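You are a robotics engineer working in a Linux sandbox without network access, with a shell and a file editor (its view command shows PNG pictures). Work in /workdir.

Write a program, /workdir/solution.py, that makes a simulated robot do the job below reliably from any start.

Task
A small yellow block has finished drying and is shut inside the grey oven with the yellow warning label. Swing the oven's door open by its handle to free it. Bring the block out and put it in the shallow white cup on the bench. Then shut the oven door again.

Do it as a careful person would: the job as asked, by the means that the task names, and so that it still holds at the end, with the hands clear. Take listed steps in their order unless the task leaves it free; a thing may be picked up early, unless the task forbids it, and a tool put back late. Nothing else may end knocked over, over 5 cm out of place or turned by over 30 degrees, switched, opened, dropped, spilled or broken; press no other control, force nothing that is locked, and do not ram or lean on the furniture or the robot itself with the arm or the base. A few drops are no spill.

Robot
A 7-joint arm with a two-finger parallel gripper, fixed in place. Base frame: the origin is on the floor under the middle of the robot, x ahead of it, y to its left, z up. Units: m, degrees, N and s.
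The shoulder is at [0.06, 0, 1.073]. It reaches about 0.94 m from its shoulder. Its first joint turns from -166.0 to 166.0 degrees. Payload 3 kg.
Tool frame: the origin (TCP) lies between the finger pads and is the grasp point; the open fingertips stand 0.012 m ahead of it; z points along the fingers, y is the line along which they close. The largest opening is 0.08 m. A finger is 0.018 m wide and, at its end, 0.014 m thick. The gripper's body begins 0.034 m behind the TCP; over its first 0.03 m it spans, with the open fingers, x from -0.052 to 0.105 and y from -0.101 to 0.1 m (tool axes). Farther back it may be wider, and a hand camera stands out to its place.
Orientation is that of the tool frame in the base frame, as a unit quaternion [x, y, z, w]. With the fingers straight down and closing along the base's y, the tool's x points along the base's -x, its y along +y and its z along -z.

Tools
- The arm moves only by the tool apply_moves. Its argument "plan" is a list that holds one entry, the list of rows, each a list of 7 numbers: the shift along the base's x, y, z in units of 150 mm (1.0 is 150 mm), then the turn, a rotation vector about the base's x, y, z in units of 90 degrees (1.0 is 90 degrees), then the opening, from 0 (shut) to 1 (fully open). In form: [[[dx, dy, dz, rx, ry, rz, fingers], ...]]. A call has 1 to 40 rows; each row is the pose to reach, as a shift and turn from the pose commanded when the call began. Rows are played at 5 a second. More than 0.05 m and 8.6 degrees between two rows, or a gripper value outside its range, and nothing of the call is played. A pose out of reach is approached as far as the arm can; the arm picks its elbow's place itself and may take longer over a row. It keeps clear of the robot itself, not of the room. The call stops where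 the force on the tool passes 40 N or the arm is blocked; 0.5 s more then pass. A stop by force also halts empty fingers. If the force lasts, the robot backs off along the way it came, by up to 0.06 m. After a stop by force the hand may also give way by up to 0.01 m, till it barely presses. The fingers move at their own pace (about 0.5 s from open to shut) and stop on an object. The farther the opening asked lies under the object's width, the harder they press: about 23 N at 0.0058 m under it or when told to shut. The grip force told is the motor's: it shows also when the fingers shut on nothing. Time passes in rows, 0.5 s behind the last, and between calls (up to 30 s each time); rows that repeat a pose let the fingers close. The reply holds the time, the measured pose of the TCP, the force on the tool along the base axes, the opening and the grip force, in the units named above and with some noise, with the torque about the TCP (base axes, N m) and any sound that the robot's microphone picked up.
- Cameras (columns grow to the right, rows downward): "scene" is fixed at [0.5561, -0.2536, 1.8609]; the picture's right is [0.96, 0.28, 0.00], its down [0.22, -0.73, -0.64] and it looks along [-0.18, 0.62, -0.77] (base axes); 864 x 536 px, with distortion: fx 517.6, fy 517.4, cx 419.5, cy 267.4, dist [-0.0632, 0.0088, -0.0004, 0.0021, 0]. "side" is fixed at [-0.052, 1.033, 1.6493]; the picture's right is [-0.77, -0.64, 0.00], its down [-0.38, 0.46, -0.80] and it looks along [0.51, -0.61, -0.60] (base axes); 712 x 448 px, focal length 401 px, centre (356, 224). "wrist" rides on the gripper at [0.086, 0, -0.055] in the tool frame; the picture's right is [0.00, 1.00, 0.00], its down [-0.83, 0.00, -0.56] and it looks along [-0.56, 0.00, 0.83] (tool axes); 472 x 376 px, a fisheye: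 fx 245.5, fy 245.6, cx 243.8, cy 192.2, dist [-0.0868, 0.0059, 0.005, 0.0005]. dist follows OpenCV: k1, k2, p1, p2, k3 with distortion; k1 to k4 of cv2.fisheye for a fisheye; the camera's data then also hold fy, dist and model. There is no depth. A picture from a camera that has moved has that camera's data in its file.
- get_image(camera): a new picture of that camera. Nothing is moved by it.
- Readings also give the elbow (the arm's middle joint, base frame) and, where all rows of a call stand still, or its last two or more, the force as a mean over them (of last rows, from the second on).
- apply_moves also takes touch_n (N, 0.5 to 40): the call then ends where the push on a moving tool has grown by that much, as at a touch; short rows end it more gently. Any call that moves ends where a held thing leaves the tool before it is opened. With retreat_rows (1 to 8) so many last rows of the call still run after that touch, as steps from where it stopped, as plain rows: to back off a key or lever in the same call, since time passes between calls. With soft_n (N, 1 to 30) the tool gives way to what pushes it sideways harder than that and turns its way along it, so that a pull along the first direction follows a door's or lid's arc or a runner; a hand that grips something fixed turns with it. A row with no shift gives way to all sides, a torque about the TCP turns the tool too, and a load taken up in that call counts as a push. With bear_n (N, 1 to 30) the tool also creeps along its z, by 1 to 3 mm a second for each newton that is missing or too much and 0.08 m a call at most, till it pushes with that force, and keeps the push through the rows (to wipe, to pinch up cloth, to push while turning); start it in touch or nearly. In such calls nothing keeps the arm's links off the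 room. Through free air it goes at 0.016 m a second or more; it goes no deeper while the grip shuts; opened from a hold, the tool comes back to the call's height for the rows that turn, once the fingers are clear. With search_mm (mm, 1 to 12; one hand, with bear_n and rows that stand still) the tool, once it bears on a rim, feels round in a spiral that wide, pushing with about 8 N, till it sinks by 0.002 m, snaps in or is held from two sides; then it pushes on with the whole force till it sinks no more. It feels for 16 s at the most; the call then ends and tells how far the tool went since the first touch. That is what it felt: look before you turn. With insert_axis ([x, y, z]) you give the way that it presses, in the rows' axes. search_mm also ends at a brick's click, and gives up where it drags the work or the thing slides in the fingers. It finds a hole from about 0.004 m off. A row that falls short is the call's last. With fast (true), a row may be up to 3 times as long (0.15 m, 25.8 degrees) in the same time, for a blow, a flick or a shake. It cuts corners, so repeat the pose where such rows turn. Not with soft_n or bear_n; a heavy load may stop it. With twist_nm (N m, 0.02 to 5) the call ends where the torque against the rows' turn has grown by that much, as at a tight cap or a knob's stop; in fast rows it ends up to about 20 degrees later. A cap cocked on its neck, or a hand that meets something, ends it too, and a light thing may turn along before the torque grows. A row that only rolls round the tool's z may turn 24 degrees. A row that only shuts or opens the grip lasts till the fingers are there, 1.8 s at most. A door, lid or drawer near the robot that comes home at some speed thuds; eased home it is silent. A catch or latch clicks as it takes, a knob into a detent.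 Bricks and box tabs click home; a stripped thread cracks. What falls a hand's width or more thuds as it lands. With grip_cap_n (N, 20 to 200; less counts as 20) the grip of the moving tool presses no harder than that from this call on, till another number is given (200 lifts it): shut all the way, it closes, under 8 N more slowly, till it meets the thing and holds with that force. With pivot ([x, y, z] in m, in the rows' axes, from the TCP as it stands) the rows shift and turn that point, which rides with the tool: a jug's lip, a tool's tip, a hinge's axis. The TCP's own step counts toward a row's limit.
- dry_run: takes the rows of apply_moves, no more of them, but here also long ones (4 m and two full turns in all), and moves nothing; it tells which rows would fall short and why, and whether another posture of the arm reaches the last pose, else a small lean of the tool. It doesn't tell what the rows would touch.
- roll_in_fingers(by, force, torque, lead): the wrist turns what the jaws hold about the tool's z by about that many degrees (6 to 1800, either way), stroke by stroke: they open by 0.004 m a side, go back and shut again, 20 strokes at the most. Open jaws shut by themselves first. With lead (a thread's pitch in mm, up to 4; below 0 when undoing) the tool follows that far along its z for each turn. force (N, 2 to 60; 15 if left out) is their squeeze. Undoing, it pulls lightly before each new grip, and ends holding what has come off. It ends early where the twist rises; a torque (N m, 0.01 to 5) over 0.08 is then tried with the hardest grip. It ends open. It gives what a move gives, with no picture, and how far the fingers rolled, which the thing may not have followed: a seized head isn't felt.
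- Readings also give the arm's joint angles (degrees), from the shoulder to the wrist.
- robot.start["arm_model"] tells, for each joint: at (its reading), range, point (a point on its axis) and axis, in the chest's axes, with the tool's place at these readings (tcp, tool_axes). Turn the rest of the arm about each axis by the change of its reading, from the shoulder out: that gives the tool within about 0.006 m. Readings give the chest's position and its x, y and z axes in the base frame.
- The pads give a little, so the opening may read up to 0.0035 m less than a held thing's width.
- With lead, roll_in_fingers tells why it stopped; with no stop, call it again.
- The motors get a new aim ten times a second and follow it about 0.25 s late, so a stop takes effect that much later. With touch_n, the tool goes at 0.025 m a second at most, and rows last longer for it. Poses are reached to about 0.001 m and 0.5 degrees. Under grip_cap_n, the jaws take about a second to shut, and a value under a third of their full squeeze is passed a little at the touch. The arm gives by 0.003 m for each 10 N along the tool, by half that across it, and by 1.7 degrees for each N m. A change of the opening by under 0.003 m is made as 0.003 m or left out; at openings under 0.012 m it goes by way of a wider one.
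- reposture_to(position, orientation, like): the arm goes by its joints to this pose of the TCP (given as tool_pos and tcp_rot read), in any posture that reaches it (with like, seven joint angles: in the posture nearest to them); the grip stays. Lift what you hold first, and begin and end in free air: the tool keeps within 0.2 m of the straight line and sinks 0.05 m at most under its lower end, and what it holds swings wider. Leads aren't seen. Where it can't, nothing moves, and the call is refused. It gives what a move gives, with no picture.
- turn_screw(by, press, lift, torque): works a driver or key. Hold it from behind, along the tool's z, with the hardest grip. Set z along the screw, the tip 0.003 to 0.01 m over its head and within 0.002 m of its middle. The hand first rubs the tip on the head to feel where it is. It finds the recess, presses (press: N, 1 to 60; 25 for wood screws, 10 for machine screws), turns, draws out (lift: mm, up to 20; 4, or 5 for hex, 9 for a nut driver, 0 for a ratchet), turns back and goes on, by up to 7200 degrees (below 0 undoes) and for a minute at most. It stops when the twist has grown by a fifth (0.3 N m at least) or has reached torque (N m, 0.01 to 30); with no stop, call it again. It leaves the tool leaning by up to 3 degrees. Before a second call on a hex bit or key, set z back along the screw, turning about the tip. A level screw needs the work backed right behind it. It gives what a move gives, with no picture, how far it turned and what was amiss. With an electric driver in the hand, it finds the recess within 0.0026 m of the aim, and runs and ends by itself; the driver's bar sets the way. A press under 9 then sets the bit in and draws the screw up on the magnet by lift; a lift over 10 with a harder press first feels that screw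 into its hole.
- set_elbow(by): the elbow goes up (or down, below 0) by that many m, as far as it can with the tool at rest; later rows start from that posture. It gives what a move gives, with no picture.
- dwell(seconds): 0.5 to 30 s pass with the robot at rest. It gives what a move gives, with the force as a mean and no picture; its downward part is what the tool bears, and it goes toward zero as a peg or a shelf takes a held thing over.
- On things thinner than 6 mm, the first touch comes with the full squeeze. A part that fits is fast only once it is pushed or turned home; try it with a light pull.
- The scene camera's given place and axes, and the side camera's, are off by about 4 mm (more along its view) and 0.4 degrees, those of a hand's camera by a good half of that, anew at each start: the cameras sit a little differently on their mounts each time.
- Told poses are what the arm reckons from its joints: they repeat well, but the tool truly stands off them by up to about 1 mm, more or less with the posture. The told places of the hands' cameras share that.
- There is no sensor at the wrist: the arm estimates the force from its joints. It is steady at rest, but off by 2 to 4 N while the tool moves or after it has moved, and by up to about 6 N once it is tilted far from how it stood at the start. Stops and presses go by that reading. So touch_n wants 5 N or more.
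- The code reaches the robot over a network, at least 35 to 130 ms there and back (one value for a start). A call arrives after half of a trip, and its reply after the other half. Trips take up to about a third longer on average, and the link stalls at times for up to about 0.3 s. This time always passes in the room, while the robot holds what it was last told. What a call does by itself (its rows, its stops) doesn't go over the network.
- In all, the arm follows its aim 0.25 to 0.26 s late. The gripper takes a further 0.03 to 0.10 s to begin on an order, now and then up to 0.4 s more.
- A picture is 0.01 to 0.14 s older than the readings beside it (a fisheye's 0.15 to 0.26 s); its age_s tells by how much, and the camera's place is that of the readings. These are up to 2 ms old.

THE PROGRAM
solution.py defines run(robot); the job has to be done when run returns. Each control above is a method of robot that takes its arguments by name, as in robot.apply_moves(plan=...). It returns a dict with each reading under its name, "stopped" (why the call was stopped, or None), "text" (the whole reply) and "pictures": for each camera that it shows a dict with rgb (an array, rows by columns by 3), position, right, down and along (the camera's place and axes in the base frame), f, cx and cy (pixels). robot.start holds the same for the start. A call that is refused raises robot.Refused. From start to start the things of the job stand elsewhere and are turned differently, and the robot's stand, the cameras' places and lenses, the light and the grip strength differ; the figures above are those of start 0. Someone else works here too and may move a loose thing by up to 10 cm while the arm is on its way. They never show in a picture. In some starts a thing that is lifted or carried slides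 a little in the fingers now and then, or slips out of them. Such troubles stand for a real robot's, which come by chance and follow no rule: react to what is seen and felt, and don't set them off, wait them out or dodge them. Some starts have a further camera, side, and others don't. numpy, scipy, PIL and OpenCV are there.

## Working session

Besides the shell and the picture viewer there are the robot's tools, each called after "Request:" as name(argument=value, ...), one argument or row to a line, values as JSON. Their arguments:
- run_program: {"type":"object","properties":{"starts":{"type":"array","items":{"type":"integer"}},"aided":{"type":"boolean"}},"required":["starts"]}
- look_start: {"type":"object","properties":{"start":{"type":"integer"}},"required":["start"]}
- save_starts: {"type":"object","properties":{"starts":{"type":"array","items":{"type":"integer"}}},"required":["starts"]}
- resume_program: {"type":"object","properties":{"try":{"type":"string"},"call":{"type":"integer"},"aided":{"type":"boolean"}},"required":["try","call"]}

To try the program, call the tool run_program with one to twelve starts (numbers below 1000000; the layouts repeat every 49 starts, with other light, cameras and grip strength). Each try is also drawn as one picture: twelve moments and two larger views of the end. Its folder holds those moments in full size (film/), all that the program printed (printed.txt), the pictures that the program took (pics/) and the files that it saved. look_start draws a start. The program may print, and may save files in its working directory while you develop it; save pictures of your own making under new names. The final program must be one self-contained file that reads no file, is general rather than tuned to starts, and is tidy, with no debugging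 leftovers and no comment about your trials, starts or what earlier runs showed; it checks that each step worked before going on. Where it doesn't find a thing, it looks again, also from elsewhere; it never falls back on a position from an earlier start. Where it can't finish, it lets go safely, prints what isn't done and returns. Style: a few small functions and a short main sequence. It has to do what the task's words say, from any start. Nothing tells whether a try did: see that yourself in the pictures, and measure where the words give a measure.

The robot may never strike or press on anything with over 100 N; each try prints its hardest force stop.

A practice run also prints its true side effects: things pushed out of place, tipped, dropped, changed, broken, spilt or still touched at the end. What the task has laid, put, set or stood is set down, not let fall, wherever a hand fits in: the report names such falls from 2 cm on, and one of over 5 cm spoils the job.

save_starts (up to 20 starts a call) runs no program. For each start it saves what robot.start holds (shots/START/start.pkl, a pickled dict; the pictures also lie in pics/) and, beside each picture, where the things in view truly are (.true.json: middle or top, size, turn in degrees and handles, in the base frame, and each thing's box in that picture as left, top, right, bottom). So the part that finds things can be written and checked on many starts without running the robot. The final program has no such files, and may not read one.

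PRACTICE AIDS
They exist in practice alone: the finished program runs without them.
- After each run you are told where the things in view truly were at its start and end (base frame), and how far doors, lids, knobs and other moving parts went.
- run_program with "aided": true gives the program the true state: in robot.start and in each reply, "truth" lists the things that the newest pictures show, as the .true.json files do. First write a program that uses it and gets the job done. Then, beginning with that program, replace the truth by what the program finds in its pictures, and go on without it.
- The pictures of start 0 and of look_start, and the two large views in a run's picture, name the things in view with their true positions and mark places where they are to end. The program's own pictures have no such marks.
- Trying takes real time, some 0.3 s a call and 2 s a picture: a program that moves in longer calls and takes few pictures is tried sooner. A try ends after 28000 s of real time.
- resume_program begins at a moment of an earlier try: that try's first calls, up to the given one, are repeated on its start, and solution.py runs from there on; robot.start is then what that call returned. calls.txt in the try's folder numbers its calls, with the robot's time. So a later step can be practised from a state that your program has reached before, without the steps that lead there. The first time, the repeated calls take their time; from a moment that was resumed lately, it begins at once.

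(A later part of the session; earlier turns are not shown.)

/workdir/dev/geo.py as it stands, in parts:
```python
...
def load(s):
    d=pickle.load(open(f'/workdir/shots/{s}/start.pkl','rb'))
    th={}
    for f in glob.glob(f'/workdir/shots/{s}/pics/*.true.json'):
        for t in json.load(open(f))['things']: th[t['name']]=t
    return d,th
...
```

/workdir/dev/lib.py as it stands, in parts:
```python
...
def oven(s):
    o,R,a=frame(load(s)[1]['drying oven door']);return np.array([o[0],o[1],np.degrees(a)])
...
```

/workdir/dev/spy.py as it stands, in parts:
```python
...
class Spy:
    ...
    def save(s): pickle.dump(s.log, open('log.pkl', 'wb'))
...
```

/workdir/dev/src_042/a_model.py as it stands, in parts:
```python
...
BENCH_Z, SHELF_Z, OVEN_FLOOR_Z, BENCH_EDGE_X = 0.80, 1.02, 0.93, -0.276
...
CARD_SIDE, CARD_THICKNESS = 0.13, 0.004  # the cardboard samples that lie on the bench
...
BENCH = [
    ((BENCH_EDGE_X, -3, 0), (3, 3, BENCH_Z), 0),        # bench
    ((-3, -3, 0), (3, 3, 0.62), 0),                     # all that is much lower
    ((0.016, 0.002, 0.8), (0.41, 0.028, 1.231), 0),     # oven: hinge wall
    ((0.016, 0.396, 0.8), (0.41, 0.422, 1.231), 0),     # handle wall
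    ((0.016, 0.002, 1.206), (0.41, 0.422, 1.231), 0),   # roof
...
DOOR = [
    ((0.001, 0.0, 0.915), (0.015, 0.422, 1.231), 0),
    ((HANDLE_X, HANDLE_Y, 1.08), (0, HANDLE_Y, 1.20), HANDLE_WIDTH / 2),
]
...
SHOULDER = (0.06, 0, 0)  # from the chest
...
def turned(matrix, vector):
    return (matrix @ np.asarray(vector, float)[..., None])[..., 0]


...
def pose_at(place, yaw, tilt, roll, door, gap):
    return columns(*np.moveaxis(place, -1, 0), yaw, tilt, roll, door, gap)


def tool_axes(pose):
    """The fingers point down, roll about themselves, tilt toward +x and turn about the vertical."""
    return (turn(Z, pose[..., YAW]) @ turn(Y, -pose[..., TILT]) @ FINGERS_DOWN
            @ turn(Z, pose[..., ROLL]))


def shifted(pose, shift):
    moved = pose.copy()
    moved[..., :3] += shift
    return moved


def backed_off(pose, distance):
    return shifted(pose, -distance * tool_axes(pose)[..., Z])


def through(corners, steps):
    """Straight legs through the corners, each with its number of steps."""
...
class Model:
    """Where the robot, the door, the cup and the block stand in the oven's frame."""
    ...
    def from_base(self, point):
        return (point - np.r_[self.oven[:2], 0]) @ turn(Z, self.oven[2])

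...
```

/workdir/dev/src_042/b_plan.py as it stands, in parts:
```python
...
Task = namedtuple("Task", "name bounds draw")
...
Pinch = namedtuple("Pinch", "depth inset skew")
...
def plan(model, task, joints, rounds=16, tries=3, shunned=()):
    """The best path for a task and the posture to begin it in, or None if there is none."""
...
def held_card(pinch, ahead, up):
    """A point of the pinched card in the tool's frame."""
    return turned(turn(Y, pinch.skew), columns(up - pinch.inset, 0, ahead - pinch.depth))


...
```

```bash
cd /workdir && cat src/e_job.py; cat dev/spy2.py; cat dev/c48.py
```

```text
# ---------------------------------------------------------------- finding things

LOOKOUT_POSTURE = np.array([0, -40, 0, 115, 0, 80, -45])  # drawn in, with the camera facing outward
BENCH_SPOTS = [(-0.1, 0.5), (-0.15, 0.15), (0.05, 0.53), (-0.17, 0.85), (-0.17, -0.25)]
CARD_SPOT = np.array([-0.19, -0.32, BENCH_Z])


def look_down(arm, place, distance):
    return arm.look([*place[:2], BENCH_Z + 0.02], (distance, distance + 0.2), (-90, 90), (55, 90))


def look_into_oven(arm, place, distance):
    return arm.look([*place[:2], SHELF_Z + 0.015], (distance, distance + 0.3), (-35, 35), (15, 65))


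def look_at_label(arm, heading):
    """The door's angle and the label's patch, seen from one side; None if it is not seen."""
    door = arm.model.door
    return spot_door(arm.look(placed(LABEL_MIDDLE, [0, 0, door]), (0.24, 0.4),
                              (door + heading - 20, door + heading + 20), (20, 55)))


def find_oven(arm):
    model = arm.model
    frame = spot_oven([View(picture, model.oven) for picture in arm.robot.start["pictures"].values()])
    for bearing in (0, 45, 90, -45, -90):
        if frame is None:
            arm.transfer(LOOKOUT_POSTURE + bearing * np.eye(7)[0])
            frame = spot_oven([arm.view(camera) for camera in arm.cameras])
    if frame is None:
        raise Trouble("the oven's label is nowhere to be seen")
    model.oven, model.bench_boxes, model.door_boxes = frame, BENCH, DOOR
    sightings = filter(None, (look_at_label(arm, heading) for heading in (-32, 32, 0, -20, 20)))
    patches = [patch for _, patch in itertools.islice(sightings, 2)]
    better, misfit = fit(patches, LABEL, np.zeros(3)) if patches else (None, np.inf)
    if misfit > 1:
        raise Trouble("the oven's label cannot be made out from close by")
    model.oven = np.r_[placed(np.r_[better[:2], 0], frame)[:2], frame[2] + better[2]]


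def find_door(arm):
    """Take the door's angle from its label, unless that agrees with where the hand left it open."""
    for heading in (-25, 0, 25):
        sighting = look_at_label(arm, heading)
        if sighting:
            if sighting[0] < 10 or abs(sighting[0] - arm.model.door) > 4:
                arm.model.door = max(sighting[0], 0.0)
            return
    raise Trouble("the door's label cannot be seen")


def find_cup(arm):
    for spot in BENCH_SPOTS:
        view = look_down(arm, spot, 0.36)
        cup = spot_cup(view, spot, 0.4)
        if cup is not None:
            arm.model.cup, arm.tint = cup, arm.tint * bench_tint(view, spot)
            return
    raise Trouble("the cup is nowhere to be seen")


def find_block(arm):
    """Look closely where the block was last; failing that, search the oven and the bench for it."""
    model = arm.model
    searches = [(look_into_oven, (0.14, y), 0.3) for y in (0.21, 0.3)] + [(look_down, s, 0.36) for s in BENCH_SPOTS]
    for look, place, distance in [(None, None, None)] + searches:
        if look:
            model.block = spot_block(look(arm, place, distance), model.cup, place)
        if model.block is None:
            continue
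        if model.block.floor == SHELF_Z:
            view = look_into_oven(arm, model.block.middle, 0.16)
        else:
            view = look_down(arm, model.block.middle, 0.22)
            cup = spot_cup(view, model.cup, 0.12)
            model.cup = model.cup if cup is None else cup
        model.block = spot_block(view, model.cup, model.block.middle)
        if model.block:
            return model.block
    raise Trouble("the block is nowhere to be seen")


def find_card(arm, near):
    for distance in (0.26, 0.32, 0.4):
        card = spot_card(look_down(arm, near, distance), near)
        if card is not None:
            return card
    raise Trouble("no cardboard sample is to be seen")


# ---------------------------------------------------------------- the door

def pull_handle(arm, ends):
    """Swing the door by its handle. The hand yields along the door to what it feels."""
    model = arm.model
    path = arm.begin(door_task(model.door, ends))
    try:
        arm.go(path[1])
        arm.go(path[2], touch_n=12)
        arm.set_gap(0, bearing=True)
        give = 0.0
        for poses in np.split(path[3:19], 8):
            if abs(arm.width - HANDLE_WIDTH) > 0.004:
                raise Trouble("the handle is not in the fingers")
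            give += 0.0001 * arm.force @ turn(Z, model.door)[:, Y]
            arm.go(shifted(poses, give * turn(Z, poses[:, DOOR_ANGLE])[..., Y]), 0.012, bearing=True)
            model.door = poses[-1, DOOR_ANGLE]
        if model.door < 10:
            arm.feel([0.02, 0, 0], 8)
            model.door = 0.0
    finally:
        arm.set_gap(path[0, GAP])
        arm.back_off(0.07)


def swing_door(arm, ends, good):
    """Swing the door to an angle within ends, till it is seen to stand within the good range."""
    for _ in range(4):
        try:
            pull_handle(arm, ends)
        except Trouble as trouble:
            print("Trouble with the door:", trouble)
        find_door(arm)
        if good[0] <= arm.model.door <= good[1]:
            return
    raise Trouble(f"the door stays at {arm.model.door:.0f} degrees")


def open_door(arm):
    swing_door(arm, (80, 105), (75, 115))


def shut_door(arm):
    swing_door(arm, (1.5, 1.5), (0, 3))


# ---------------------------------------------------------------- drawing the block within reach

def stroke(arm, task, best, press):
    """Draw the block forward; press(arm, poses) gives the stroke's poses at the right height."""
    path = arm.begin(task, best)
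    try:
        arm.go(path[1:4], 0.012)
        arm.go(path[4:15], 0.012, touch_n=15)
        arm.go(press(arm, path[15:]), 0.008, bearing=True)
        arm.model.block = arm.model.block._replace(middle=arm.model.block.middle + path[-1, :3] - path[15, :3])
    finally:
        arm.nudge([0, 0, path[3, Z] - arm.place[Z]])
        arm.go(path[[3, 0]])


def press_with_finger(arm, poses):
    arm.feel([0, 0, -0.012], 5)
    poses = shifted(poses, [0, 0, min(arm.place[Z] - poses[0, Z], 0.001) - 0.0025])
    arm.go(poses[0], bearing=True)
    return poses


def press_with_card(_, poses):
    """The card turns in the fingers before any force is felt, so the hand sinks as it goes."""
    return shifted(poses, columns(0, 0, -0.004 - 0.04 * (poses[0, X] - poses[:, X])))


def slide_card(arm, card, goal):
    """Push a card across the bench till its middle is at the x of goal, and tell how it lies then."""
    for _ in range(4):
        if abs(card[X] - goal) < 0.008:
            return card
        path = arm.begin(slide_task(arm.model, card, goal))
        try:
            arm.go(path[1])
            arm.feel([0, 0, -0.008], 5)
            sunk = shifted(path[4:6], [0, 0, arm.place[Z] - path[1, Z] + 0.0015])
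            arm.go(np.r_[path[2:4], sunk], 0.008)
        finally:
            arm.nudge([0, 0, 0.07])
        card = find_card(arm, np.array([goal, card[Y]]))
    raise Trouble("the cardboard sample does not slide")


def plan_rake(arm, block):
    """The pinch, the task and the plan of a stroke with a card; a safer pinch reaches less far."""
    options = []
    for pinch in PINCHES:
        arm.model.balls = cover(card_outline(pinch))
        task = rake_task(arm.model, block, pinch)
        best = plan(arm.model, task, arm.joints, rounds=24, tries=2)
        if best:
            options.append((best.cost - 200 * pinch.depth, pinch, task, best))
    arm.model.balls = cover()
    if not options:
        raise Trouble("the block lies out of reach")
    return min(options, key=lambda option: option[0])[1:]


def rake_with_card(arm, card, pinch, task, best):
    """Take a card from the bench's edge, draw the block forward with it and lay it down again."""
    path = arm.begin(pinch_task(arm.model, card, pinch._replace(skew=pinch.skew - CARD_DROOP)))
    arm.go(path[1:3], touch_n=12)
    arm.set_gap(0)
    try:
        if arm.width < CARD_THICKNESS / 2:
            raise Trouble("the cardboard sample is not in the fingers")
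        arm.model.balls = cover(card_outline(pinch))
        arm.go(path[3], 0.01)
        lifted = arm.joints
        try:
            stroke(arm, task, best, press_with_card)
        finally:
            arm.transfer(lifted)
            path[:, YAW] -= 1.5 * CARD_DROOP * np.sign(path[:, ROLL])  # the stroke has turned the card up
            arm.go(shifted(path[[3, 2]], [0, 0, 0.0005]), 0.008)
            arm.feel([0.02, 0, 0])
    finally:
        arm.release(path[0, GAP])
        arm.back_off(0.06)


def rake(arm, block):
    """Reach a block beyond the fingers with a cardboard sample, which is then put back."""
    card = find_card(arm, CARD_SPOT)
    pinch, task, best = plan_rake(arm, block)
    home = arm.borrowed = card if arm.borrowed is None else arm.borrowed
    try:
        rake_with_card(arm, slide_card(arm, card, BENCH_EDGE_X + 0.024), pinch, task, best)
    finally:
        card = slide_card(arm, find_card(arm, home), home[X])
        if (np.abs(card - home) < [0.02, 0.04, 25]).all():
            arm.borrowed = None


# ---------------------------------------------------------------- the block

def take_block(arm, block, task, best, sure):
    """Grip the block and lift it out; unless its place is sure, look at it once more on the way."""
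    path = arm.begin(task, best)
    grip, way_out = path[4].copy(), path[:1]
    try:
        arm.go(path[1:3], touch_n=12)
        if not sure and not shows_block(arm.view(), block):
            raise Trouble("the block is not where it was")
        way_out = path[7:]
        arm.go(path[3:5], touch_n=12)
        arm.set_gap(0)
        if not -0.005 < arm.width - block_width(block, grip[YAW]) < 0.008:
            arm.set_gap(grip[GAP])
            raise Trouble("the block is not squarely in the fingers")
        corners = block.middle + SIGNS * block.size / 2 @ turn(Z, block.yaw).T
        grip[GAP] = arm.width + 0.0045
        arm.hold(Held(grip, (corners - grip[:3]) @ tool_axes(grip), block.size))
        arm.go(path[5], 0.005)
    finally:
        arm.go(way_out, 0.012)


def hover_over_cup(arm):
    """The path that lowers the held block into the cup, with the arm at its top; None if there is none."""
    model = arm.model
    for _ in range(4):
        task = put_task(model, arm.held, [(value, value) for value in model.cup[:2]], CUP_FLOOR_Z)
        best = plan(model, task, arm.joints, tries=2)
        if best is None:
            return None
        path, thought = arm.begin(task, best), model.cup
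        cup = spot_cup(arm.view(), thought, 0.13)
        if cup is None:
            find_cup(arm)
            continue
        model.cup = cup
        if np.linalg.norm(cup - thought) < 0.02 and model.can_follow(arm.joints, shifted(path, cup - thought)):
            return shifted(path, cup - thought)
    return None


def lower_block(arm, path, floor):
    """Lower the held block to a floor and let go; tell whether it got down there."""
    depth = path[-1, Z] - (0.001 if floor == CUP_FLOOR_Z else 0.007)  # deeper, the fingers would jam in the cup
    try:
        if arm.steer(*arm.model.to_base(path[:-1]), 0.01, touch_n=10):
            for _ in range(2):
                if arm.place[Z] > path[-1, Z] + 0.001:
                    arm.feel([0, 0, depth - arm.place[Z]])
        if arm.place[Z] < path[-1, Z] + (0.012 if floor == CUP_FLOOR_Z else 0.025) or not arm.loaded():
            arm.model.block = block_at(arm.place, 0.0, arm.held.size, floor)
            arm.release(path[0, GAP])
            if arm.width < arm.gap - 0.001:
                arm.set_gap(0)
                arm.nudge([0, 0, 0.007])
                arm.set_gap(path[0, GAP])
    finally:
        arm.nudge([0, 0, path[0, Z] - arm.place[Z]])
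    return arm.held is None


def put_block(arm):
    """Set the block down in the cup or, if the grip does not suit that, on the bench for a new grip."""
    path = hover_over_cup(arm) if arm.held.grip[TILT] < 35 else None
    if path is None or not lower_block(arm, path, CUP_FLOOR_Z):
        path = arm.begin(put_task(arm.model, arm.held, [(-0.2, -0.07), (0.1, 0.6)], BENCH_Z))
        if not lower_block(arm, path, BENCH_Z):
            raise Trouble("something is in the block's way")


def fetch_block(arm, block, attempts):
    """Take the block, or else draw it nearer: with a finger where that reaches, or with a card."""
    model, on_shelf = arm.model, block.floor == SHELF_Z
    vain = [name for name, place in attempts if np.linalg.norm(block.middle - place) < 0.012]

    def attempt(task, rounds):
        """A plan for a task; after two tries that left the block on its spot, the next way has a turn."""
        attempts.append((task.name, block.middle))
        return None if on_shelf and vain.count(task.name) % 3 == 2 else plan(model, task, arm.joints, rounds, tries=2)

    task = pick_task(model, block)
    best = None if on_shelf and block.middle[X] > 0.13 else attempt(task, 16)
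    if best:
        return take_block(arm, block, task, best, sure=task.name in vain)
    if not on_shelf:
        raise Trouble("the block lies out of reach")
    task = stroke_task(model, block, fingertip, (35, 75), (0.001, FULL_OPENING), 0)
    best = attempt(task, 24)
    return stroke(arm, task, best, press_with_finger) if best else rake(arm, block)


def move_block(arm):
    """Do the next thing that the block's place calls for, till it is seen lying in the cup."""
    attempts, troubles = [], 0
    for _ in range(36):
        try:
            if arm.loaded():
                put_block(arm)
                continue
            if arm.held:
                print("The block has slipped from the fingers.")
                arm.model.block = block_at(arm.place, 0.0, arm.held.size, BENCH_Z)
            arm.release(FULL_OPENING)
            block = find_block(arm)
            if block.floor == CUP_FLOOR_Z:
                return
            fetch_block(arm, block, attempts)
        except Trouble as trouble:
            print("Trouble with the block:", trouble)
            troubles += 1
            if troubles > 11:
                break
    raise Trouble("the block has not been seen in the cup")


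# ---------------------------------------------------------------- the job

def let_go(arm):
    """Set down a block that is still in the fingers."""
    try:
        if arm.loaded():
            put_block(arm)
    except (Trouble, arm.robot.Refused) as trouble:
        print("The block is still in the fingers:", trouble)


def run(robot):
    arm = Arm(robot)
    steps = [("find the oven", find_oven), ("find the cup", find_cup), ("open the door", open_door),
             ("put the block into the cup", move_block), ("shut the door", shut_door)]
    for number, (_, step) in enumerate(steps):
        try:
            step(arm)
        except (Trouble, robot.Refused) as trouble:
            let_go(arm)
            print(f"Not done: {', '.join(name for name, _ in steps[number:])} ({trouble}).")
            break
    else:
        print("The block lies in the cup and the oven is shut.")
    if arm.borrowed is not None:
        print("Not done: put the cardboard sample back in its place.")

# ---- practice only
import pickle, time, traceback, sys
np.set_printoptions(precision=3, suppress=True, linewidth=200)
_T = open('trace.txt', 'w')
def trace(*a): print(*a, file=_T, flush=True)
class Spy:
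    def __init__(s, r):
        s.r = r; s.start = r.start; s.Refused = r.Refused; s.log = []; s.keep('start', {}, r.start); s.fmax = 0
    def keep(s, name, k, o):
        o = dict(o)
        if o.get('pictures'): o['pictures'] = {c: {a: b for a, b in p.items() if a != 'rgb'} for c, p in o['pictures'].items()}
        s.log.append((name, k, o, time.process_time()))
    def __getattr__(s, name):
        def f(**k):
            try: o = getattr(s.r, name)(**k)
            except s.Refused as e:
                trace('  REFUSED', len(s.log), name, str(e)[:200]); s.log.append((name, k, {'refused': str(e)}, time.process_time())); raise
            s.keep(name, k, o)
            if 'ft_force' in o: s.fmax = max(s.fmax, np.linalg.norm(o['ft_force']))
            if o.get('stopped'): trace('  STOP', len(s.log) - 1, name, k.get('touch_n'), o['stopped'][:110], o['ft_force'], o['gripper_width'])
            return o
        return f
def _wrap(name, show):
    g = globals(); f = g[name]
    def w(*a, **k):
        t = time.process_time()
        try: r = f(*a, **k)
        except Trouble as e: trace(len(SPY.log) - 1, name, 'TROUBLE', e); raise
        trace(len(SPY.log) - 1, name, show(r, a), '%.1fs' % (time.process_time() - t)); return r
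    g[name] = w
def _f(a):
    f = SPY.fmax; SPY.fmax = 0; return 'Fmax %.0f' % f
_wrap('plan', lambda r, a: (a[1].name, r and (round(r.cost, 1), r.numbers.round(3).tolist(), r.joints.round().astype(int).tolist())))
_wrap('spot_block', lambda r, a: r and (r.middle, round(r.yaw), r.size))
_wrap('spot_cup', lambda r, a: r)
_wrap('spot_card', lambda r, a: r)
_wrap('spot_door', lambda r, a: r and (round(r[0], 1), fit([r[1]], LABEL, [0, 0, r[0]]), 'believed %.1f' % ARM.model.door))
_wrap('find_oven', lambda r, a: a[0].model.oven)
for _n in ('pull_handle', 'stroke', 'take_block', 'put_block', 'slide_card', 'rake_with_card'): _wrap(_n, lambda r, a: (_f(a), a[0].width))
_run, _Arm = run, Arm
class Arm(_Arm):
    def __init__(s, r):
        global ARM
        ARM = s; super().__init__(r)
def run(robot):
    global SPY
    SPY = Spy(robot)
    try: globals().get('experiment', _run)(SPY)
    finally:
        pickle.dump(SPY.log, open('log.pkl', 'wb')); trace('cpu %.0f' % time.process_time(), 'calls', len(SPY.log))
from lib import *
def inks(view,frame):
    strip = columns(*np.mgrid[-0.012:0.018:0.0015, 0.012:0.05:0.0015], CARD[0, Z])
    yaws = frame[2] + np.arange(0, 360, 90)
    shades = [view.sample(view.rgb[..., 0], placed(strip, [*frame[:2], yaw])) + 1 for yaw in yaws]
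    return np.array([np.mean(1 - shade / cv2.morphologyEx(shade, cv2.MORPH_CLOSE, np.ones((7, 7)))) for shade in shades])
rows=[]
for run in sorted(glob.glob('/workdir/runs/03[0-6]_*')+glob.glob('/workdir/runs/04[12]_*')):
    run=run.split('/')[-1]
    t=open(f'/workdir/runs/{run}/trace.txt').read()
    hits=re.findall(r'(\d+) spot_card \[(.*?)\]',t)
    if re.search(r'spot_card None.*\n(.*look from.*\n)*\d+ spot_card \[',t): print('second look helped',run)
    if not hits: continue
    ov,V=runviews(run)
    for i,fr in hits:
        rows.append(inks(V[int(i)][1](),np.array(fr.split(),float)))
rows=np.array(rows);print(len(rows))
print('print',np.percentile(rows[:,0],[0,5,50,100]));print('blank',np.percentile(rows[:,1:].max(1),[0,50,95,100]))
print('ratio',np.percentile(rows[:,0]/np.median(rows,1),[0,5,50,100]),'blank ratio',np.percentile(rows[:,1:].max(1)/np.median(rows[:,1:],1),[0,50,95,100]))
```

```bash
cd /workdir && ls runs | tail -30 && ls runs/042_344 && cat runs/042_344/printed.txt && cat runs/042_344/trace.txt | cut -c1-220 | tail -40; cat dev/sm.sh dev/tr.sh dev/lib.py dev/c44.py
```

```text
037_start1
038_start1
039_start1
040_start1
041_start327
041_start328
041_start329
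041_start330
041_start331
041_start332
041_start333
041_start334
041_start335
041_start336
041_start337
041_start338
042_start330
042_start339
042_start340
042_start341
042_start342
042_start343
042_start344
042_start345
042_start346
042_start347
042_start348
042_start349
043_start339
044_start1
#!/bin/bash
for d in /workdir/runs/$1_*; do echo "== $(basename $d): $(grep -c ' stroke ' $d/trace.txt) strokes, $(grep -c 'rake_with_card' $d/trace.txt) rakes, $(grep -c ' take_block ' $d/trace.txt) takes, $(grep -c REFUSED $d/trace.txt) refused, Fmax $(grep -o 'Fmax [0-9]*' $d/trace.txt | cut -d' ' -f2 | sort -n | tail -1), $(tail -1 $d/trace.txt), door $(grep spot_door $d/trace.txt | tail -1 | sed 's/np.float64//g; s/array//g' | cut -d' ' -f3-14 | cut -c1-50)"; cut -c1-170 $d/printed.txt | grep -v "^The block lies in the cup"; done
#!/bin/bash
# compact trace of a run
grep -v "a place to look from', (" /workdir/runs/$1/trace.txt | sed 's/np.float64//g; s/array//g; s/the force on the tool changed.*lies on the r[a-z]*//; s/, (\[0.05 , 0.035, 0.025\])//; s/; the commanded pose is now the measured one//' | cut -c1-${2:-150}
import sys,time,pickle
from geo import load,frame
exec(''.join(open('/workdir/src/'+f).read() for f in ('a_model.py','b_plan.py','c_see.py')))
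np.set_printoptions(precision=3,suppress=True,linewidth=180)
def oven(s):
    o,R,a=frame(load(s)[1]['drying oven door']);return np.array([o[0],o[1],np.degrees(a)])
import glob,re,json
def runviews(run):
    from ov import rd
    t=open(f'/workdir/runs/{run}/trace.txt').read()
    ov=np.array(re.search(r'find_oven \[(.*?)\]',t).group(1).split(),float)
    L=pickle.load(open(f'/workdir/runs/{run}/log.pkl','rb'))
    ids=[i for i,l in enumerate(L) if l[0]=='get_image']
    fs=[f for f in sorted(glob.glob(f'/workdir/runs/{run}/pics/*.png'),key=lambda f:int(f.split('/')[-1].split('_')[0])) if '/000_' not in f]
    return ov,{i:(f,(lambda f=f:View(rd(f),ov))) for i,f in zip(ids,fs)}
import lib,sys
from lib import *
def mk(run):
    t=open(f'/workdir/runs/{run}/trace.txt').read()
    L=pickle.load(open(f'/workdir/runs/{run}/log.pkl','rb'))
    m=Model(np.add(L[0][2]['chest position'],SHOULDER));m.oven=np.array(re.search(r'find_oven \[(.*?)\]',t).group(1).split(),float)
    m.bench_boxes,m.door_boxes=BENCH,DOOR
    m.door=float(re.findall(r'believed ([\d.]+)',t)[2])
    m.cup=np.array(re.search(r'spot_cup \[(.*?)\]',t).group(1).split(),float)
    return m,L
if __name__=='__main__':
  for run,i,end in [('041_start333',79,[-9,76,68,39,-79,87,89]),('041_start334',106,[5,43,7,76,-14,57,61]),('041_start334',126,[1,42,12,76,-19,58,64]),('035_start274',175,[-35,66,37,45,-26,67,-36]),('041_start338',89,[33,23,0,111,15,40,-61])]:
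    m,L=mk(run);m.balls=cover(SIGNS*[.025,.0175,.0125]+[0,0,.008])
    q=np.array(L[i][2]['joint angles'])
    for k in range(3):
        c=plan_transfer(m,q,np.array(end,float),.035);tr=through(c,[20]*3);p=m.frames(tr)[0][:,TOOL]
        print(run,'zmax %.2f xmin %.2f'%(p[:,2].max(),p[:,0].min()),'room %.3f'%m.clearance(m.ball_places(tr,.035),m.door).min(),'ends',p[[0,-1],2])ls: cannot access 'runs/042_344': No such file or directory
```

```bash
cd /workdir && ls runs/042_start344 && cat runs/042_start344/printed.txt && dev/tr.sh 042_start344 200 | tail -40; ls runs/042_start344/film; cat runs/042_start348/printed.txt; dev/tr.sh 042_start348 200 | tail -30
```

```text
calls.txt
film
film.png
log.pkl
pics
printed.txt
solution.py
trace.txt
Trouble with the block: no cardboard sample is to be seen
Trouble with the block: no cardboard sample is to be seen
Trouble with the block: no cardboard sample is to be seen
Trouble with the block: no cardboard sample is to be seen
Trouble with the block: no cardboard sample is to be seen
Trouble with the block: no cardboard sample is to be seen
Trouble with the block: no cardboard sample is to be seen
Trouble with the block: no cardboard sample is to be seen
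Trouble with the block: no cardboard sample is to be seen
Trouble with the block: no cardboard sample is to be seen
Trouble with the block: no cardboard sample is to be seen
Trouble with the block: no cardboard sample is to be seen
Not done: put the block into the cup, shut the door (the block has not been seen in the cup).
Not done: put the cardboard sample back in its place.
158 spot_card None 0.0s
162 spot_card None 0.1s
168 spot_block (([0.195, 0.058, 1.032]), 95) 0.1s
168 plan ('draw the block forward', None) 3.7s
175 spot_card None 0.0s
179 spot_card None 0.1s
183 spot_card None 0.1s
190 spot_block (([0.195, 0.058, 1.032]), 95) 0.1s
198 spot_card None 0.0s
202 spot_card None 0.1s
206 spot_card None 0.1s
213 spot_block (([0.194, 0.058, 1.032]), 95) 0.1s
213 plan ('draw the block forward', None) 3.6s
220 spot_card None 0.1s
225 spot_card None 0.1s
229 spot_card None 0.1s
234 spot_block (([0.194, 0.059, 1.032]), 95) 0.1s
234 plan ('draw the block forward', None) 3.5s
241 spot_card None 0.1s
245 spot_card None 0.0s
249 spot_card None 0.1s
255 spot_block (([0.196, 0.058, 1.032]), 95) 0.1s
262 spot_card None 0.1s
266 spot_card None 0.1s
270 spot_card None 0.1s
276 spot_block (([0.196, 0.058, 1.032]), 95) 0.1s
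276 plan ('draw the block forward', None) 3.5s
282 spot_card None 0.1s
286 spot_card None 0.1s
290 spot_card None 0.1s
296 spot_block (([0.194, 0.059, 1.032]), 95) 0.1s
296 plan ('draw the block forward', None) 3.2s
302 spot_card None 0.1s
306 spot_card None 0.1s
310 spot_card None 0.1s
317 spot_block (([0.195, 0.057, 1.032]), 96) 0.1s
326 spot_card None 0.1s
330 spot_card None 0.1s
334 spot_card None 0.1s
cpu 204 calls 335
00_0s.png
01_23s.png
02_49s.png
03_75s.png
04_126s.png
05_159s.png
06_202s.png
07_255s.png
08_319s.png
09_397s.png
10_491s.png
11_615s.png
Trouble with the block: the arm was stopped on its way: the held thing left the tool; the commanded pose is now the measured one
The block has slipped from the fingers.
Trouble with the block: the block is not where it was
Trouble with the block: the arm was stopped on its way: the held thing left the tool; the commanded pose is now the measured one
The block has slipped from the fingers.
The block lies in the cup and the oven is shut.
151 plan ('take the block', ((0.3), [-0.266, -0.085, 17.845, 0.304, 90.0, -0.45, 0.003], [23, 20, 6, 118, -24, 29, 50])) 1.5s
161 take_block ('Fmax 4', 0.0343) 2.3s
161 plan ('set the block down', ((2.9), [-0.214, 0.504, 11.476, -5.131, 0.006], [32, 43, 12, 79, -19, 49, 40])) 1.0s
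  STOP 163 reposture_to None the held thing left the tool [0.4, 1.4, -0.9] 0.0
163 put_block TROUBLE the arm was stopped on its way: the held thing left the tool
168 spot_cup None 0.1s
168 spot_block (([-0.084,  0.245,  0.812]), -3) 0.1s
168 plan ('take the block', ((0.3), [0.438, -0.026, 17.761, 0.031, 90.0, -0.624, 0.003], [17, 37, 2, 90, -13, 37, 32])) 1.5s
175 take_block TROUBLE the block is not where it was
180 spot_cup None 0.1s
180 spot_block (([-0.052,  0.338,  0.812]), -3) 0.1s
180 plan ('take the block', ((0.3), [-0.086, 0.111, 17.995, -0.478, 90.0, -0.409, 0.003], [24, 51, 2, 66, -13, 48, 36])) 1.4s
190 take_block ('Fmax 3', 0.0343) 2.1s
190 plan ('set the block down', ((2.8), [-0.214, 0.504, 13.679, -5.249, 0.006], [35, 42, 8, 80, -15, 48, 36])) 1.0s
  STOP 193 reposture_to None the held thing left the tool [-0.3, 3.1, -2.7] 0.0
193 put_block TROUBLE the arm was stopped on its way: the held thing left the tool
198 spot_cup [-0.251  0.545  0.845] 0.0s
198 spot_block (([-0.179,  0.435,  0.812]), 11) 0.1s
198 plan ('take the block', ((1.5), [0.366, 1.051, 16.082, 0.11, 90.0, -0.987, 0.002], [29, 38, 8, 88, -17, 40, 34])) 1.4s
208 take_block ('Fmax 4', 0.0343) 2.1s
208 plan ('set the block down', ((2.4), [-0.251, 0.545, 23.203, -4.99, 0.004], [36, 43, 12, 78, -16, 50, 30])) 1.0s
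212 spot_cup [-0.25   0.546  0.845] 0.1s
216 put_block ('Fmax 4', 0.0393) 2.9s
221 spot_cup [-0.251  0.542  0.845] 0.1s
221 spot_block (([-0.251,  0.542,  0.817]), 0) 0.0s
221 plan ('swing the door', ((1.1), [1.5, 1.178, 51.485, 49.157, 54.933, 2.069, 3.168, 14.201], [-66, 16, 35, 84, 28, 121, -130])) 3.4s
  STOP 240 apply_moves 8 stopped in row 7:  [-2.9, 1.9, -1.8] 0.012
242 pull_handle ('Fmax 6', 0.04) 5.4s
247 spot_door ((0.0), (([ 0.   , -0.   , -1.075]), (0.13131737635614332)), 'believed 0.0') 0.1s
cpu 121 calls 248
```

```bash
cd /workdir && grep -l -i "card" runs/*/printed.txt | while read f; do echo "$f: $(grep -i card $f | sort | uniq -c | tr '\n' '|' | cut -c1-230)"; done; echo; grep -l "rake_with_card" runs/*/trace.txt | wc -l;  for f in $(grep -l "rake_with_card" runs/*/trace.txt); do echo "$f $(grep -c rake_with_card $f) $(grep -c 'left the tool' $f)"; done
```

```text
runs/020_start2/printed.txt:       2     card = find_card(arm, [goal, card[Y]])|      2     card = spot_card(look_down(arm, near, distance), near)|      1     rake_with_card(arm, slide_card(arm, home, BENCH_EDGE_X + 0.027), task)|      4     return min(cards,
runs/024_start60/printed.txt:       1 Trouble with the block: no cardboard sample is to be seen|
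runs/025_start83/printed.txt:       1 Trouble with the block: there is no clear way to slide the card|
runs/025_start99/printed.txt:       9 Trouble with the block: no cardboard sample is to be seen|
runs/029_start103/printed.txt:       1 Trouble with the block: no cardboard sample is to be seen|
runs/029_start99/printed.txt:       1 Trouble with the block: no cardboard sample is to be seen|
runs/031_start148/printed.txt:       1 Trouble with the block: no cardboard sample is to be seen|
runs/036_start313/printed.txt:       1 Trouble with the block: no cardboard sample is to be seen|
runs/036_start99/printed.txt:       9 Trouble with the block: no cardboard sample is to be seen|
runs/042_start344/printed.txt:       1 Not done: put the cardboard sample back in its place.|     12 Trouble with the block: no cardboard sample is to be seen|

37
runs/021_start37/trace.txt 1 0
runs/024_start60/trace.txt 1 2
runs/024_start74/trace.txt 2 0
runs/024_start78/trace.txt 1 0
runs/024_start81/trace.txt 1 0
runs/025_start103/trace.txt 10 0
runs/025_start109/trace.txt 1 0
runs/025_start61/trace.txt 1 0
runs/025_start68/trace.txt 1 0
runs/025_start99/trace.txt 3 2
runs/029_start103/trace.txt 2 2
runs/029_start99/trace.txt 1 2
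runs/030_start103/trace.txt 1 0
runs/030_start60/trace.txt 1 0
runs/030_start99/trace.txt 2 6
runs/031_start148/trace.txt 1 2
runs/032_start148/trace.txt 1 0
runs/035_start246/trace.txt 1 0
runs/035_start250/trace.txt 1 0
runs/035_start256/trace.txt 1 0
runs/035_start257/trace.txt 1 2
runs/035_start264/trace.txt 1 0
runs/035_start270/trace.txt 1 0
runs/035_start274/trace.txt 1 0
runs/035_start277/trace.txt 1 0
runs/035_start282/trace.txt 1 0
runs/036_start103/trace.txt 1 2
runs/036_start264/trace.txt 1 2
runs/036_start299/trace.txt 1 0
runs/036_start313/trace.txt 1 2
runs/036_start319/trace.txt 1 0
runs/036_start326/trace.txt 1 0
runs/036_start99/trace.txt 1 3
runs/041_start331/trace.txt 1 0
runs/041_start335/trace.txt 1 0
runs/042_start344/trace.txt 1 3
runs/042_start348/trace.txt 1 5
```

```bash
cd /workdir && python - <<'E'
from PIL import Image, ImageDraw
import glob
runs=['024_start60','025_start99','029_start103','029_start99','031_start148','036_start313','036_start99','042_start344']
ims=[]
for r in runs:
    f=sorted(glob.glob(f'runs/{r}/film/*.png'))[-1]
    im=Image.open(f).convert('RGB');print(r,im.size)
    im=im.resize((640,int(640*im.size[1]/im.size[0])));ImageDraw.Draw(im).text((5,5),r,fill=(255,0,0));ims.append(im)
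h=max(i.size[1] for i in ims)
S=Image.new('RGB',(640*3,h*3))
for k,i in enumerate(ims):S.paste(i,(640*(k%3),h*(k//3)))
S.save('dev/lost.png')
E
```

```text
024_start60 (640, 400)
025_start99 (640, 400)
029_start103 (640, 400)
029_start99 (640, 400)
031_start148 (640, 400)
036_start313 (640, 400)
036_start99 (640, 400)
042_start344 (640, 400)
```

View /workdir/dev/lost.png

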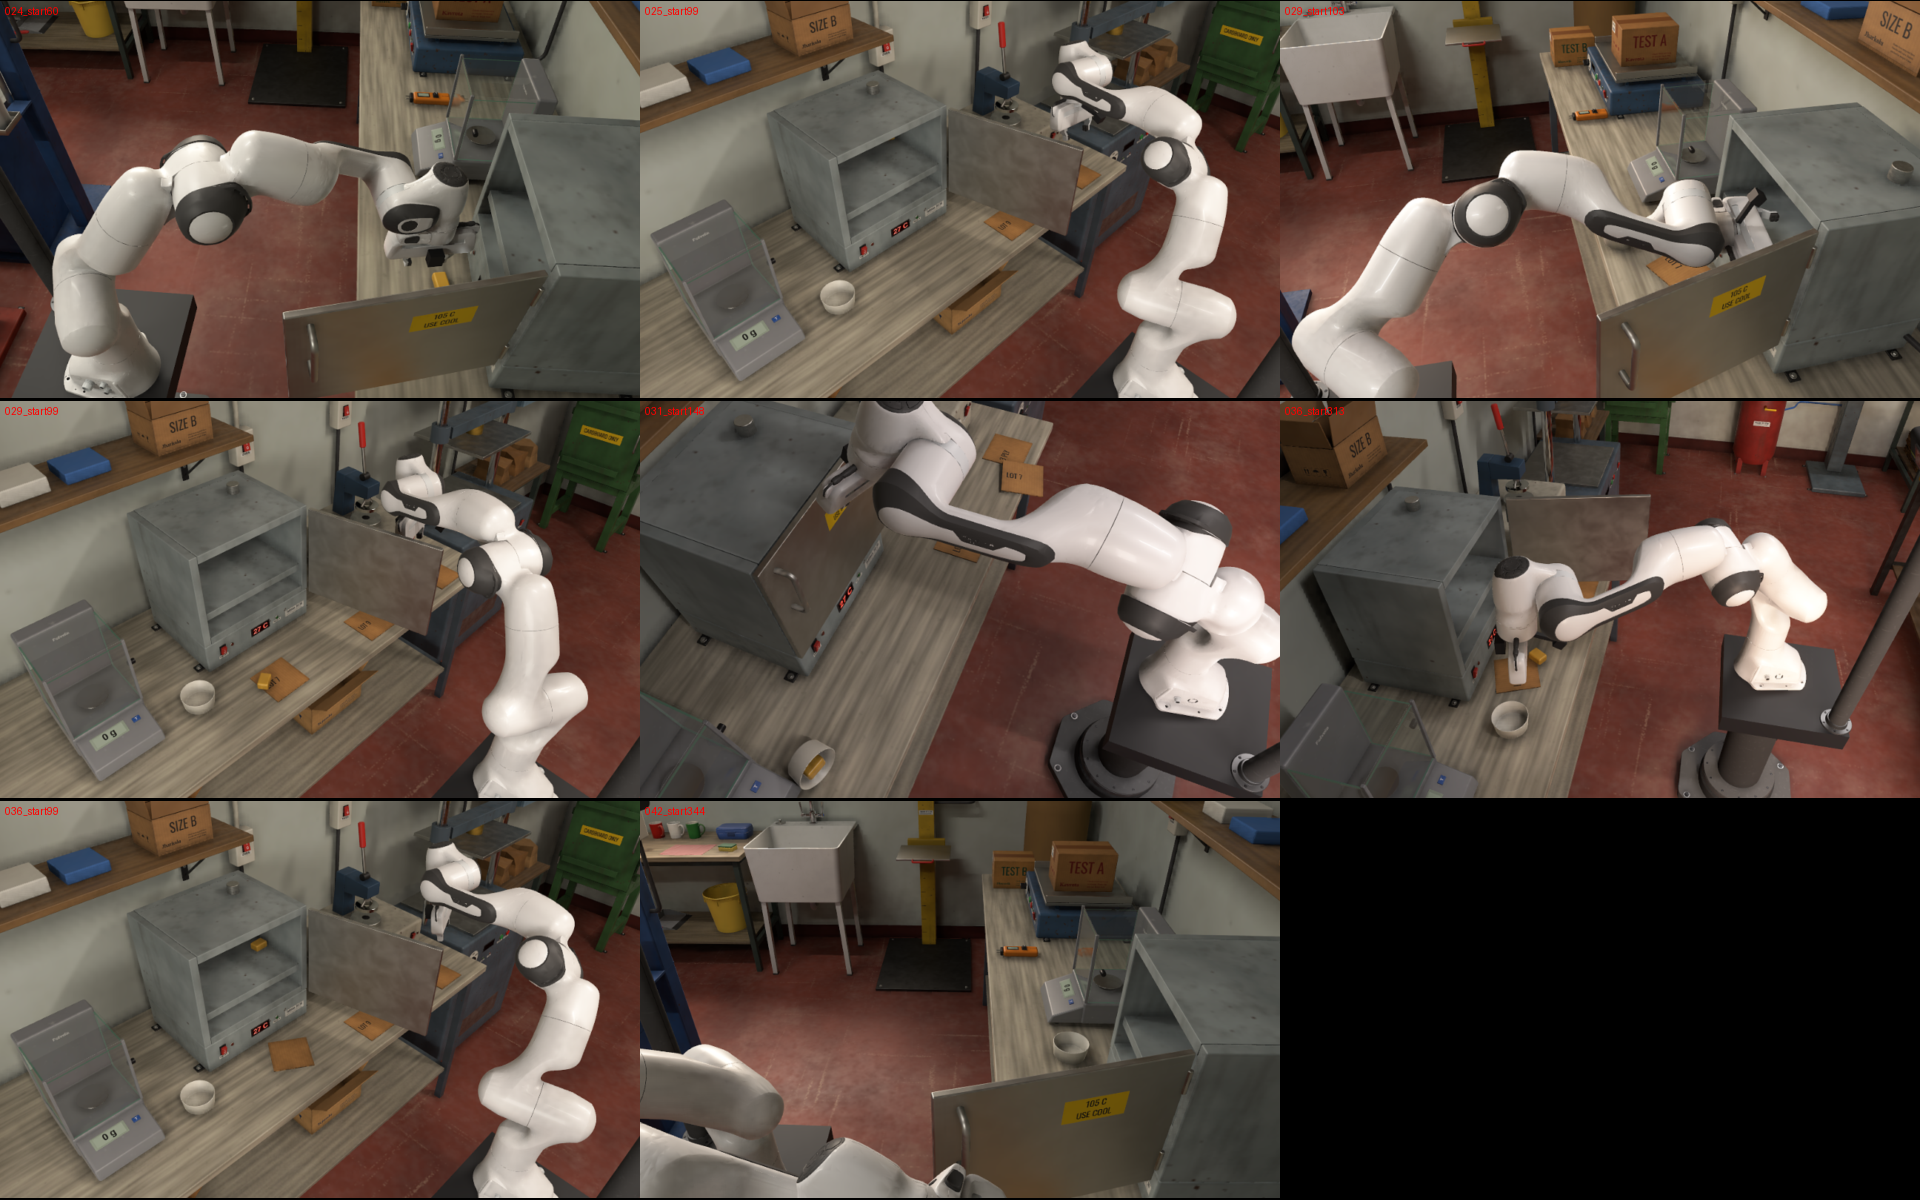

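```bash
cd /workdir/dev && cat c46.py ed.py x_drag.py; grep -h "spot_card \[" ../runs/04[12]*/trace.txt ../runs/036*/trace.txt | head -40
```

```text
from lib import *
import json
part,parts=int(sys.argv[1]),int(sys.argv[2])
rng=np.random.default_rng(part)
def setup(s):
    d,tr=load(s)[:2];m=Model(np.add(d['chest position'],SHOULDER));m.oven=oven(s);m.bench_boxes,m.door_boxes=BENCH,DOOR;m.door=100.
    c=tr['glue cup'];m.cup=np.r_[m.from_base(np.array(c.get('top',c.get('middle'))))[:2],CUP_RIM_Z]
    return m,np.array(d['joint angles'])
if __name__=='__main__':
  for s in list(range(49))[part::parts]:
    try: m,q=setup(s)
    except KeyError: print(s,'no cup');continue
    out=[]
    for kind in ('oven','oven','cup','cup','edge'):
        for _ in range(100):
            yaw=rng.uniform(0,180);size=np.array(BLOCK_SIZES[rng.choice(3,p=[.8,.1,.1])])
            ext=lambda d:np.abs((SIGNS*size/2)@turn(Z,yaw).T@d).max()
            if kind=='oven': p=np.array([0.016-ext([1,0,0])-rng.uniform(0,.015),rng.uniform(.08,.42)])
            elif kind=='edge': p=np.array([BENCH_EDGE_X+.02,rng.uniform(.08,.55)])
            else:
                a=rng.uniform(0,6.28);d=np.array([np.cos(a),np.sin(a),0]);p=(m.cup+d*(ext(d)+rng.uniform(.038,.055)))[:2]
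            b=block_at(p,yaw,size,BENCH_Z)
            if bench_room(b.middle)>.012 and np.hypot(*(p-m.cup[:2]))>.055: break
        m.block=b;r=plan(m,pick_task(m,b),q,16,tries=2)
        out.append(f'{kind} {p[0]:.2f},{p[1]:.2f},{yaw:.0f}: '+(f'{r.cost:.0f}/t{r.numbers[2]:.0f}' if r else 'NONE'))
    print(s,' | '.join(out),flush=True)
def edit(f,*pairs):
    f='/workdir/src/'+f;s=open(f).read()
    for a,b in pairs:
        assert a in s,(f,a)
        s=s.replace(a,b)
    open(f,'w').write(s)
def swap(f,start,end,new):
    f='/workdir/src/'+f;s=open(f).read();a=s.index(start);b=s.index(end,a+1) if end else len(s)
    open(f,'w').write(s[:a]+new+s[b:])

def experiment(robot):
    arm = Arm(robot); model = arm.model
    find_oven(arm)
    card = home = find_card(arm, CARD_SPOT)
    for tilt, roll, deep, lead in [(20, 20, .0025, 0), (20, 20, .0025, 0), (20, 20, .001, 0), (20, 20, .001, 0), (12, 45, .0025, 0), (12, 45, .0025, 0),
                                   (30, 30, .005, 0), (20, 45, .005, 0), (0, 0, .0025, 0), (0, 0, .0025, 0)]:
        shift = np.array([-0.06 if card[X] > home[X] - 0.02 else 0.06, 0, 0])
        spot = np.r_[card[:2], BENCH_Z + CARD_THICKNESS]
        def draw(yaw, flip):
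            pose = pose_at(np.zeros(3), yaw, tilt, roll + 180 * np.round(flip), model.door, 0.001)
            down = shifted(pose, spot - fingertip(pose))
            return through([shifted(down, o) for o in ([0, 0, 0.07], [0, 0, 0.006], [0, 0, 0], shift)], [2, 1, 3]), 0 * yaw
        path = arm.begin(Task('drag', [(-10, 10), (-0.49, 1.49)], draw))
        arm.go(path[2])
        arm.feel([0, 0, -0.012], 5)
        z = arm.place[Z] - path[3, Z]
        poses = shifted(path[3:], [0, 0, min(z, 0.001) - deep])
        arm.go(poses[0], bearing=True); f0 = arm.force
        arm.go(poses, 0.008, bearing=True); f1 = arm.force
        arm.nudge([0, 0, 0.07])
        new = find_card(arm, card)
        print(tilt, roll, deep, shift[0], 'z %.4f' % z, f0, f1, new - card)
        card = new
52 spot_card [-0.175 -0.318 -0.017] 0.1s
67 spot_card [-0.255 -0.32  -0.604] 0.1s
107 spot_card [-0.239 -0.314  3.515] 0.1s
123 spot_card [-0.174 -0.322 -0.046] 0.1s
69 spot_card [-0.174 -0.323  0.083] 0.1s
82 spot_card [-0.252 -0.322  0.068] 0.1s
123 spot_card [-0.251 -0.316  8.265] 0.1s
139 spot_card [-0.174 -0.324 -0.277] 0.1s
51 spot_card [-0.176 -0.321  0.189] 0.1s
64 spot_card [-0.256 -0.318  0.137] 0.1s
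50 spot_card [-0.171 -0.32  -0.097] 0.1s
63 spot_card [-0.254 -0.321 -0.073] 0.1s
104 spot_card [-0.215 -0.315 10.038] 0.1s
120 spot_card [-0.171 -0.322 -0.167] 0.1s
50 spot_card [-0.18  -0.318 -0.288] 0.1s
63 spot_card [-0.258 -0.319  0.254] 0.1s
106 spot_card [-0.233 -0.316 -2.078] 0.1s
122 spot_card [-0.182 -0.32  -0.094] 0.1s
50 spot_card [-0.168 -0.325  0.963] 0.1s
63 spot_card [-0.255 -0.324 -0.244] 0.1s
105 spot_card [-0.23  -0.322 -2.567] 0.1s
120 spot_card [-0.166 -0.326  0.166] 0.1s
49 spot_card [-0.175 -0.32  -0.034] 0.1s
62 spot_card [-0.258 -0.319 -0.191] 0.1s
106 spot_card [-0.236 -0.319 -3.754] 0.1s
122 spot_card [-0.178 -0.319  0.361] 0.1s
54 spot_card [-0.173 -0.32  -0.128] 0.1s
67 spot_card [-0.258 -0.321 -0.267] 0.0s
55 spot_card [-0.172 -0.32   0.792] 0.1s
71 spot_card [-0.253 -0.32  -0.368] 0.1s
110 spot_card [-0.236 -0.317  2.43 ] 0.1s
126 spot_card [-0.17  -0.319 -0.049] 0.1s
51 spot_card [-0.167 -0.323  0.459] 0.1s
64 spot_card [-0.252 -0.323 -0.439] 0.1s
104 spot_card [-0.239 -0.325 -5.573] 0.0s
120 spot_card [-0.165 -0.324 -0.759] 0.0s
51 spot_card [-0.171 -0.323  0.385] 0.1s
64 spot_card [-0.253 -0.322  0.238] 0.1s
```

```bash
cd /workdir/dev && nproc && cat > c49.py <<'E'
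from lib import *
def setup(s):
    d,tr=load(s)[:2];m=Model(np.add(d['chest position'],SHOULDER));m.oven=oven(s);m.bench_boxes,m.door_boxes=BENCH,DOOR;m.door=0.
    return m,np.array(d['joint angles'])
def ptask(model, card, pinch, side0):
    def draw(side):
        side = np.where(side > 0, 1, -1)
        pose = pose_at(np.zeros(3), card[2] - side * pinch.skew, 90, 90 * side, model.door, 0.03)
        middle = np.r_[card[:2], BENCH_Z + CARD_THICKNESS / 2]
        pose = shifted(pose, middle - turned(tool_axes(pose), held_card(pinch, CARD_SIDE / 2, CARD_SIDE / 2)))
        return through([backed_off(pose, 0.06), pose, shifted(pose, [0, 0, 0.06])], [2, 1]), 0.0 * side
    return Task("take the card", [(side0,side0)], draw)
E=BENCH_EDGE_X+.024
if __name__=='__main__':
  for s in [int(a) for a in sys.argv[1:]]:
    m,q=setup(s);out=[f'{s} shoulder {m.from_base(m.shoulder)[:2]}']
    f=lambda y,yaw,p,side:(lambda r:f'{r.cost:3.0f}' if r else '  -')(plan(m,ptask(m,[E,y,yaw],p,side),q,8,1))
    for door in (100,0):
        m.door=door
        for p in [Pinch(.016,.016,0)]+([Pinch(.016,.016,-55)] if not door else []):
            out.append(f' door {door} skew {p.skew}: '+' | '.join(f(y,0,p,1)+f(y,0,p,-1) for y in (-.32,.1,.2,.3,.4)))
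    p=Pinch(.016,.016,-55)
    out.append(' lay turned: '+' | '.join(f(y,-90,p,1)+f(y,90,p,1)+f(y,-90,p,-1)+f(y,90,p,-1) for y in (-.32,.2)))
    print('\n'.join(out),flush=True)
E
for a in "29 1" "11 12" "37 32" "5 19" "25 41"; do python c49.py $a > o49_${a% *}.txt & done; wait; cat o49_*.txt
```

```text
2
11 shoulder [-0.802  0.01 ]
 door 100 skew 0:   1  1 |   1  1 |   1  0 |   1  0 |   1  0
 door 0 skew 0:   1  1 |   1  1 |   1  0 |   1  0 |   1  0
 door 0 skew -55:   1  1 |   1  1 |   1  1 |   1  1 |   1  1
 lay turned:   1  -  -  - |   1  -  -  1
12 shoulder [-0.752  0.06 ]
 door 100 skew 0:   0  1 |   2  1 |   1  1 |   1  1 |   1  0
 door 0 skew 0:   0  1 |   2  1 |   1  1 |   1  1 |   1  0
 door 0 skew -55:   1  1 |   1  1 |   1  1 |   1  1 |   1  1
 lay turned:   1  -  -  - |   1  -  -  1
25 shoulder [-0.802  0.11 ]
 door 100 skew 0:   0  1 |   1  1 |   1  1 |   1  1 |   1  0
 door 0 skew 0:   0  1 |   1  1 |   1  1 |   1  1 |   1  0
 door 0 skew -55:   -  1 |   1  1 |   1  1 |   1  1 |   1  1
 lay turned:   1  -  -  - |   1  -  -  1
41 shoulder [-0.702  0.06 ]
 door 100 skew 0:   0  1 |   -  - |   3  1 |   1  1 |   1  0
 door 0 skew 0:   0  1 |   -  - |   3  1 |   1  1 |   1  0
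 door 0 skew -55:   1  1 |   1  1 |   1  1 |   1  1 |   1  1
 lay turned:   1  -  -  - |   1  -  -  1
29 shoulder [-0.769  0.153]
 door 100 skew 0:   0  1 |   1  1 |   1  1 |   1  1 |   1  1
 door 0 skew 0:   0  1 |   1  1 |   1  1 |   1  1 |   1  1
 door 0 skew -55:   -  1 |   1  1 |   1  1 |   1  1 |   1  1
 lay turned:   1  -  -  - |   1  -  -  1
1 shoulder [-0.802  0.06 ]
 door 100 skew 0:   1  1 |   1  1 |   1  1 |   1  0 |   1  0
 door 0 skew 0:   1  1 |   1  1 |   1  1 |   1  0 |   1  0
 door 0 skew -55:   1  1 |   1  1 |   1  1 |   1  1 |   1  1
 lay turned:   1  -  -  - |   1  -  -  1
37 shoulder [-0.802  0.11 ]
 door 100 skew 0:   0  1 |   1  1 |   1  1 |   1  1 |   1  0
 door 0 skew 0:   0  1 |   1  1 |   1  1 |   1  1 |   1  0
 door 0 skew -55:   -  1 |   1  1 |   1  1 |   1  1 |   1  1
 lay turned:   1  -  -  - |   1  -  -  1
32 shoulder [-0.752  0.06 ]
 door 100 skew 0:   0  1 |   2  1 |   1  1 |   1  1 |   1  0
 door 0 skew 0:   0  1 |   2  1 |   1  1 |   1  1 |   1  0
 door 0 skew -55:   1  1 |   1  1 |   1  1 |   1  1 |   1  1
 lay turned:   1  -  -  - |   1  -  -  1
5 shoulder [-0.802  0.01 ]
 door 100 skew 0:   0  1 |   1  1 |   1  1 |   1  1 |   0  0
 door 0 skew 0:   0  1 |   1  1 |   1  1 |   1  1 |   0  0
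 door 0 skew -55:   1  1 |   1  1 |   1  1 |   1  1 |   1  1
 lay turned:   1  -  -  - |   1  -  -  1
19 shoulder [-0.802  0.06 ]
 door 100 skew 0:   0  1 |   1  1 |   1  1 |   1  1 |   1  0
 door 0 skew 0:   0  1 |   1  1 |   1  1 |   1  1 |   1  0
 door 0 skew -55:   1  1 |   1  1 |   1  1 |   1  1 |   1  1
 lay turned:   1  -  -  - |   1  -  -  1
```

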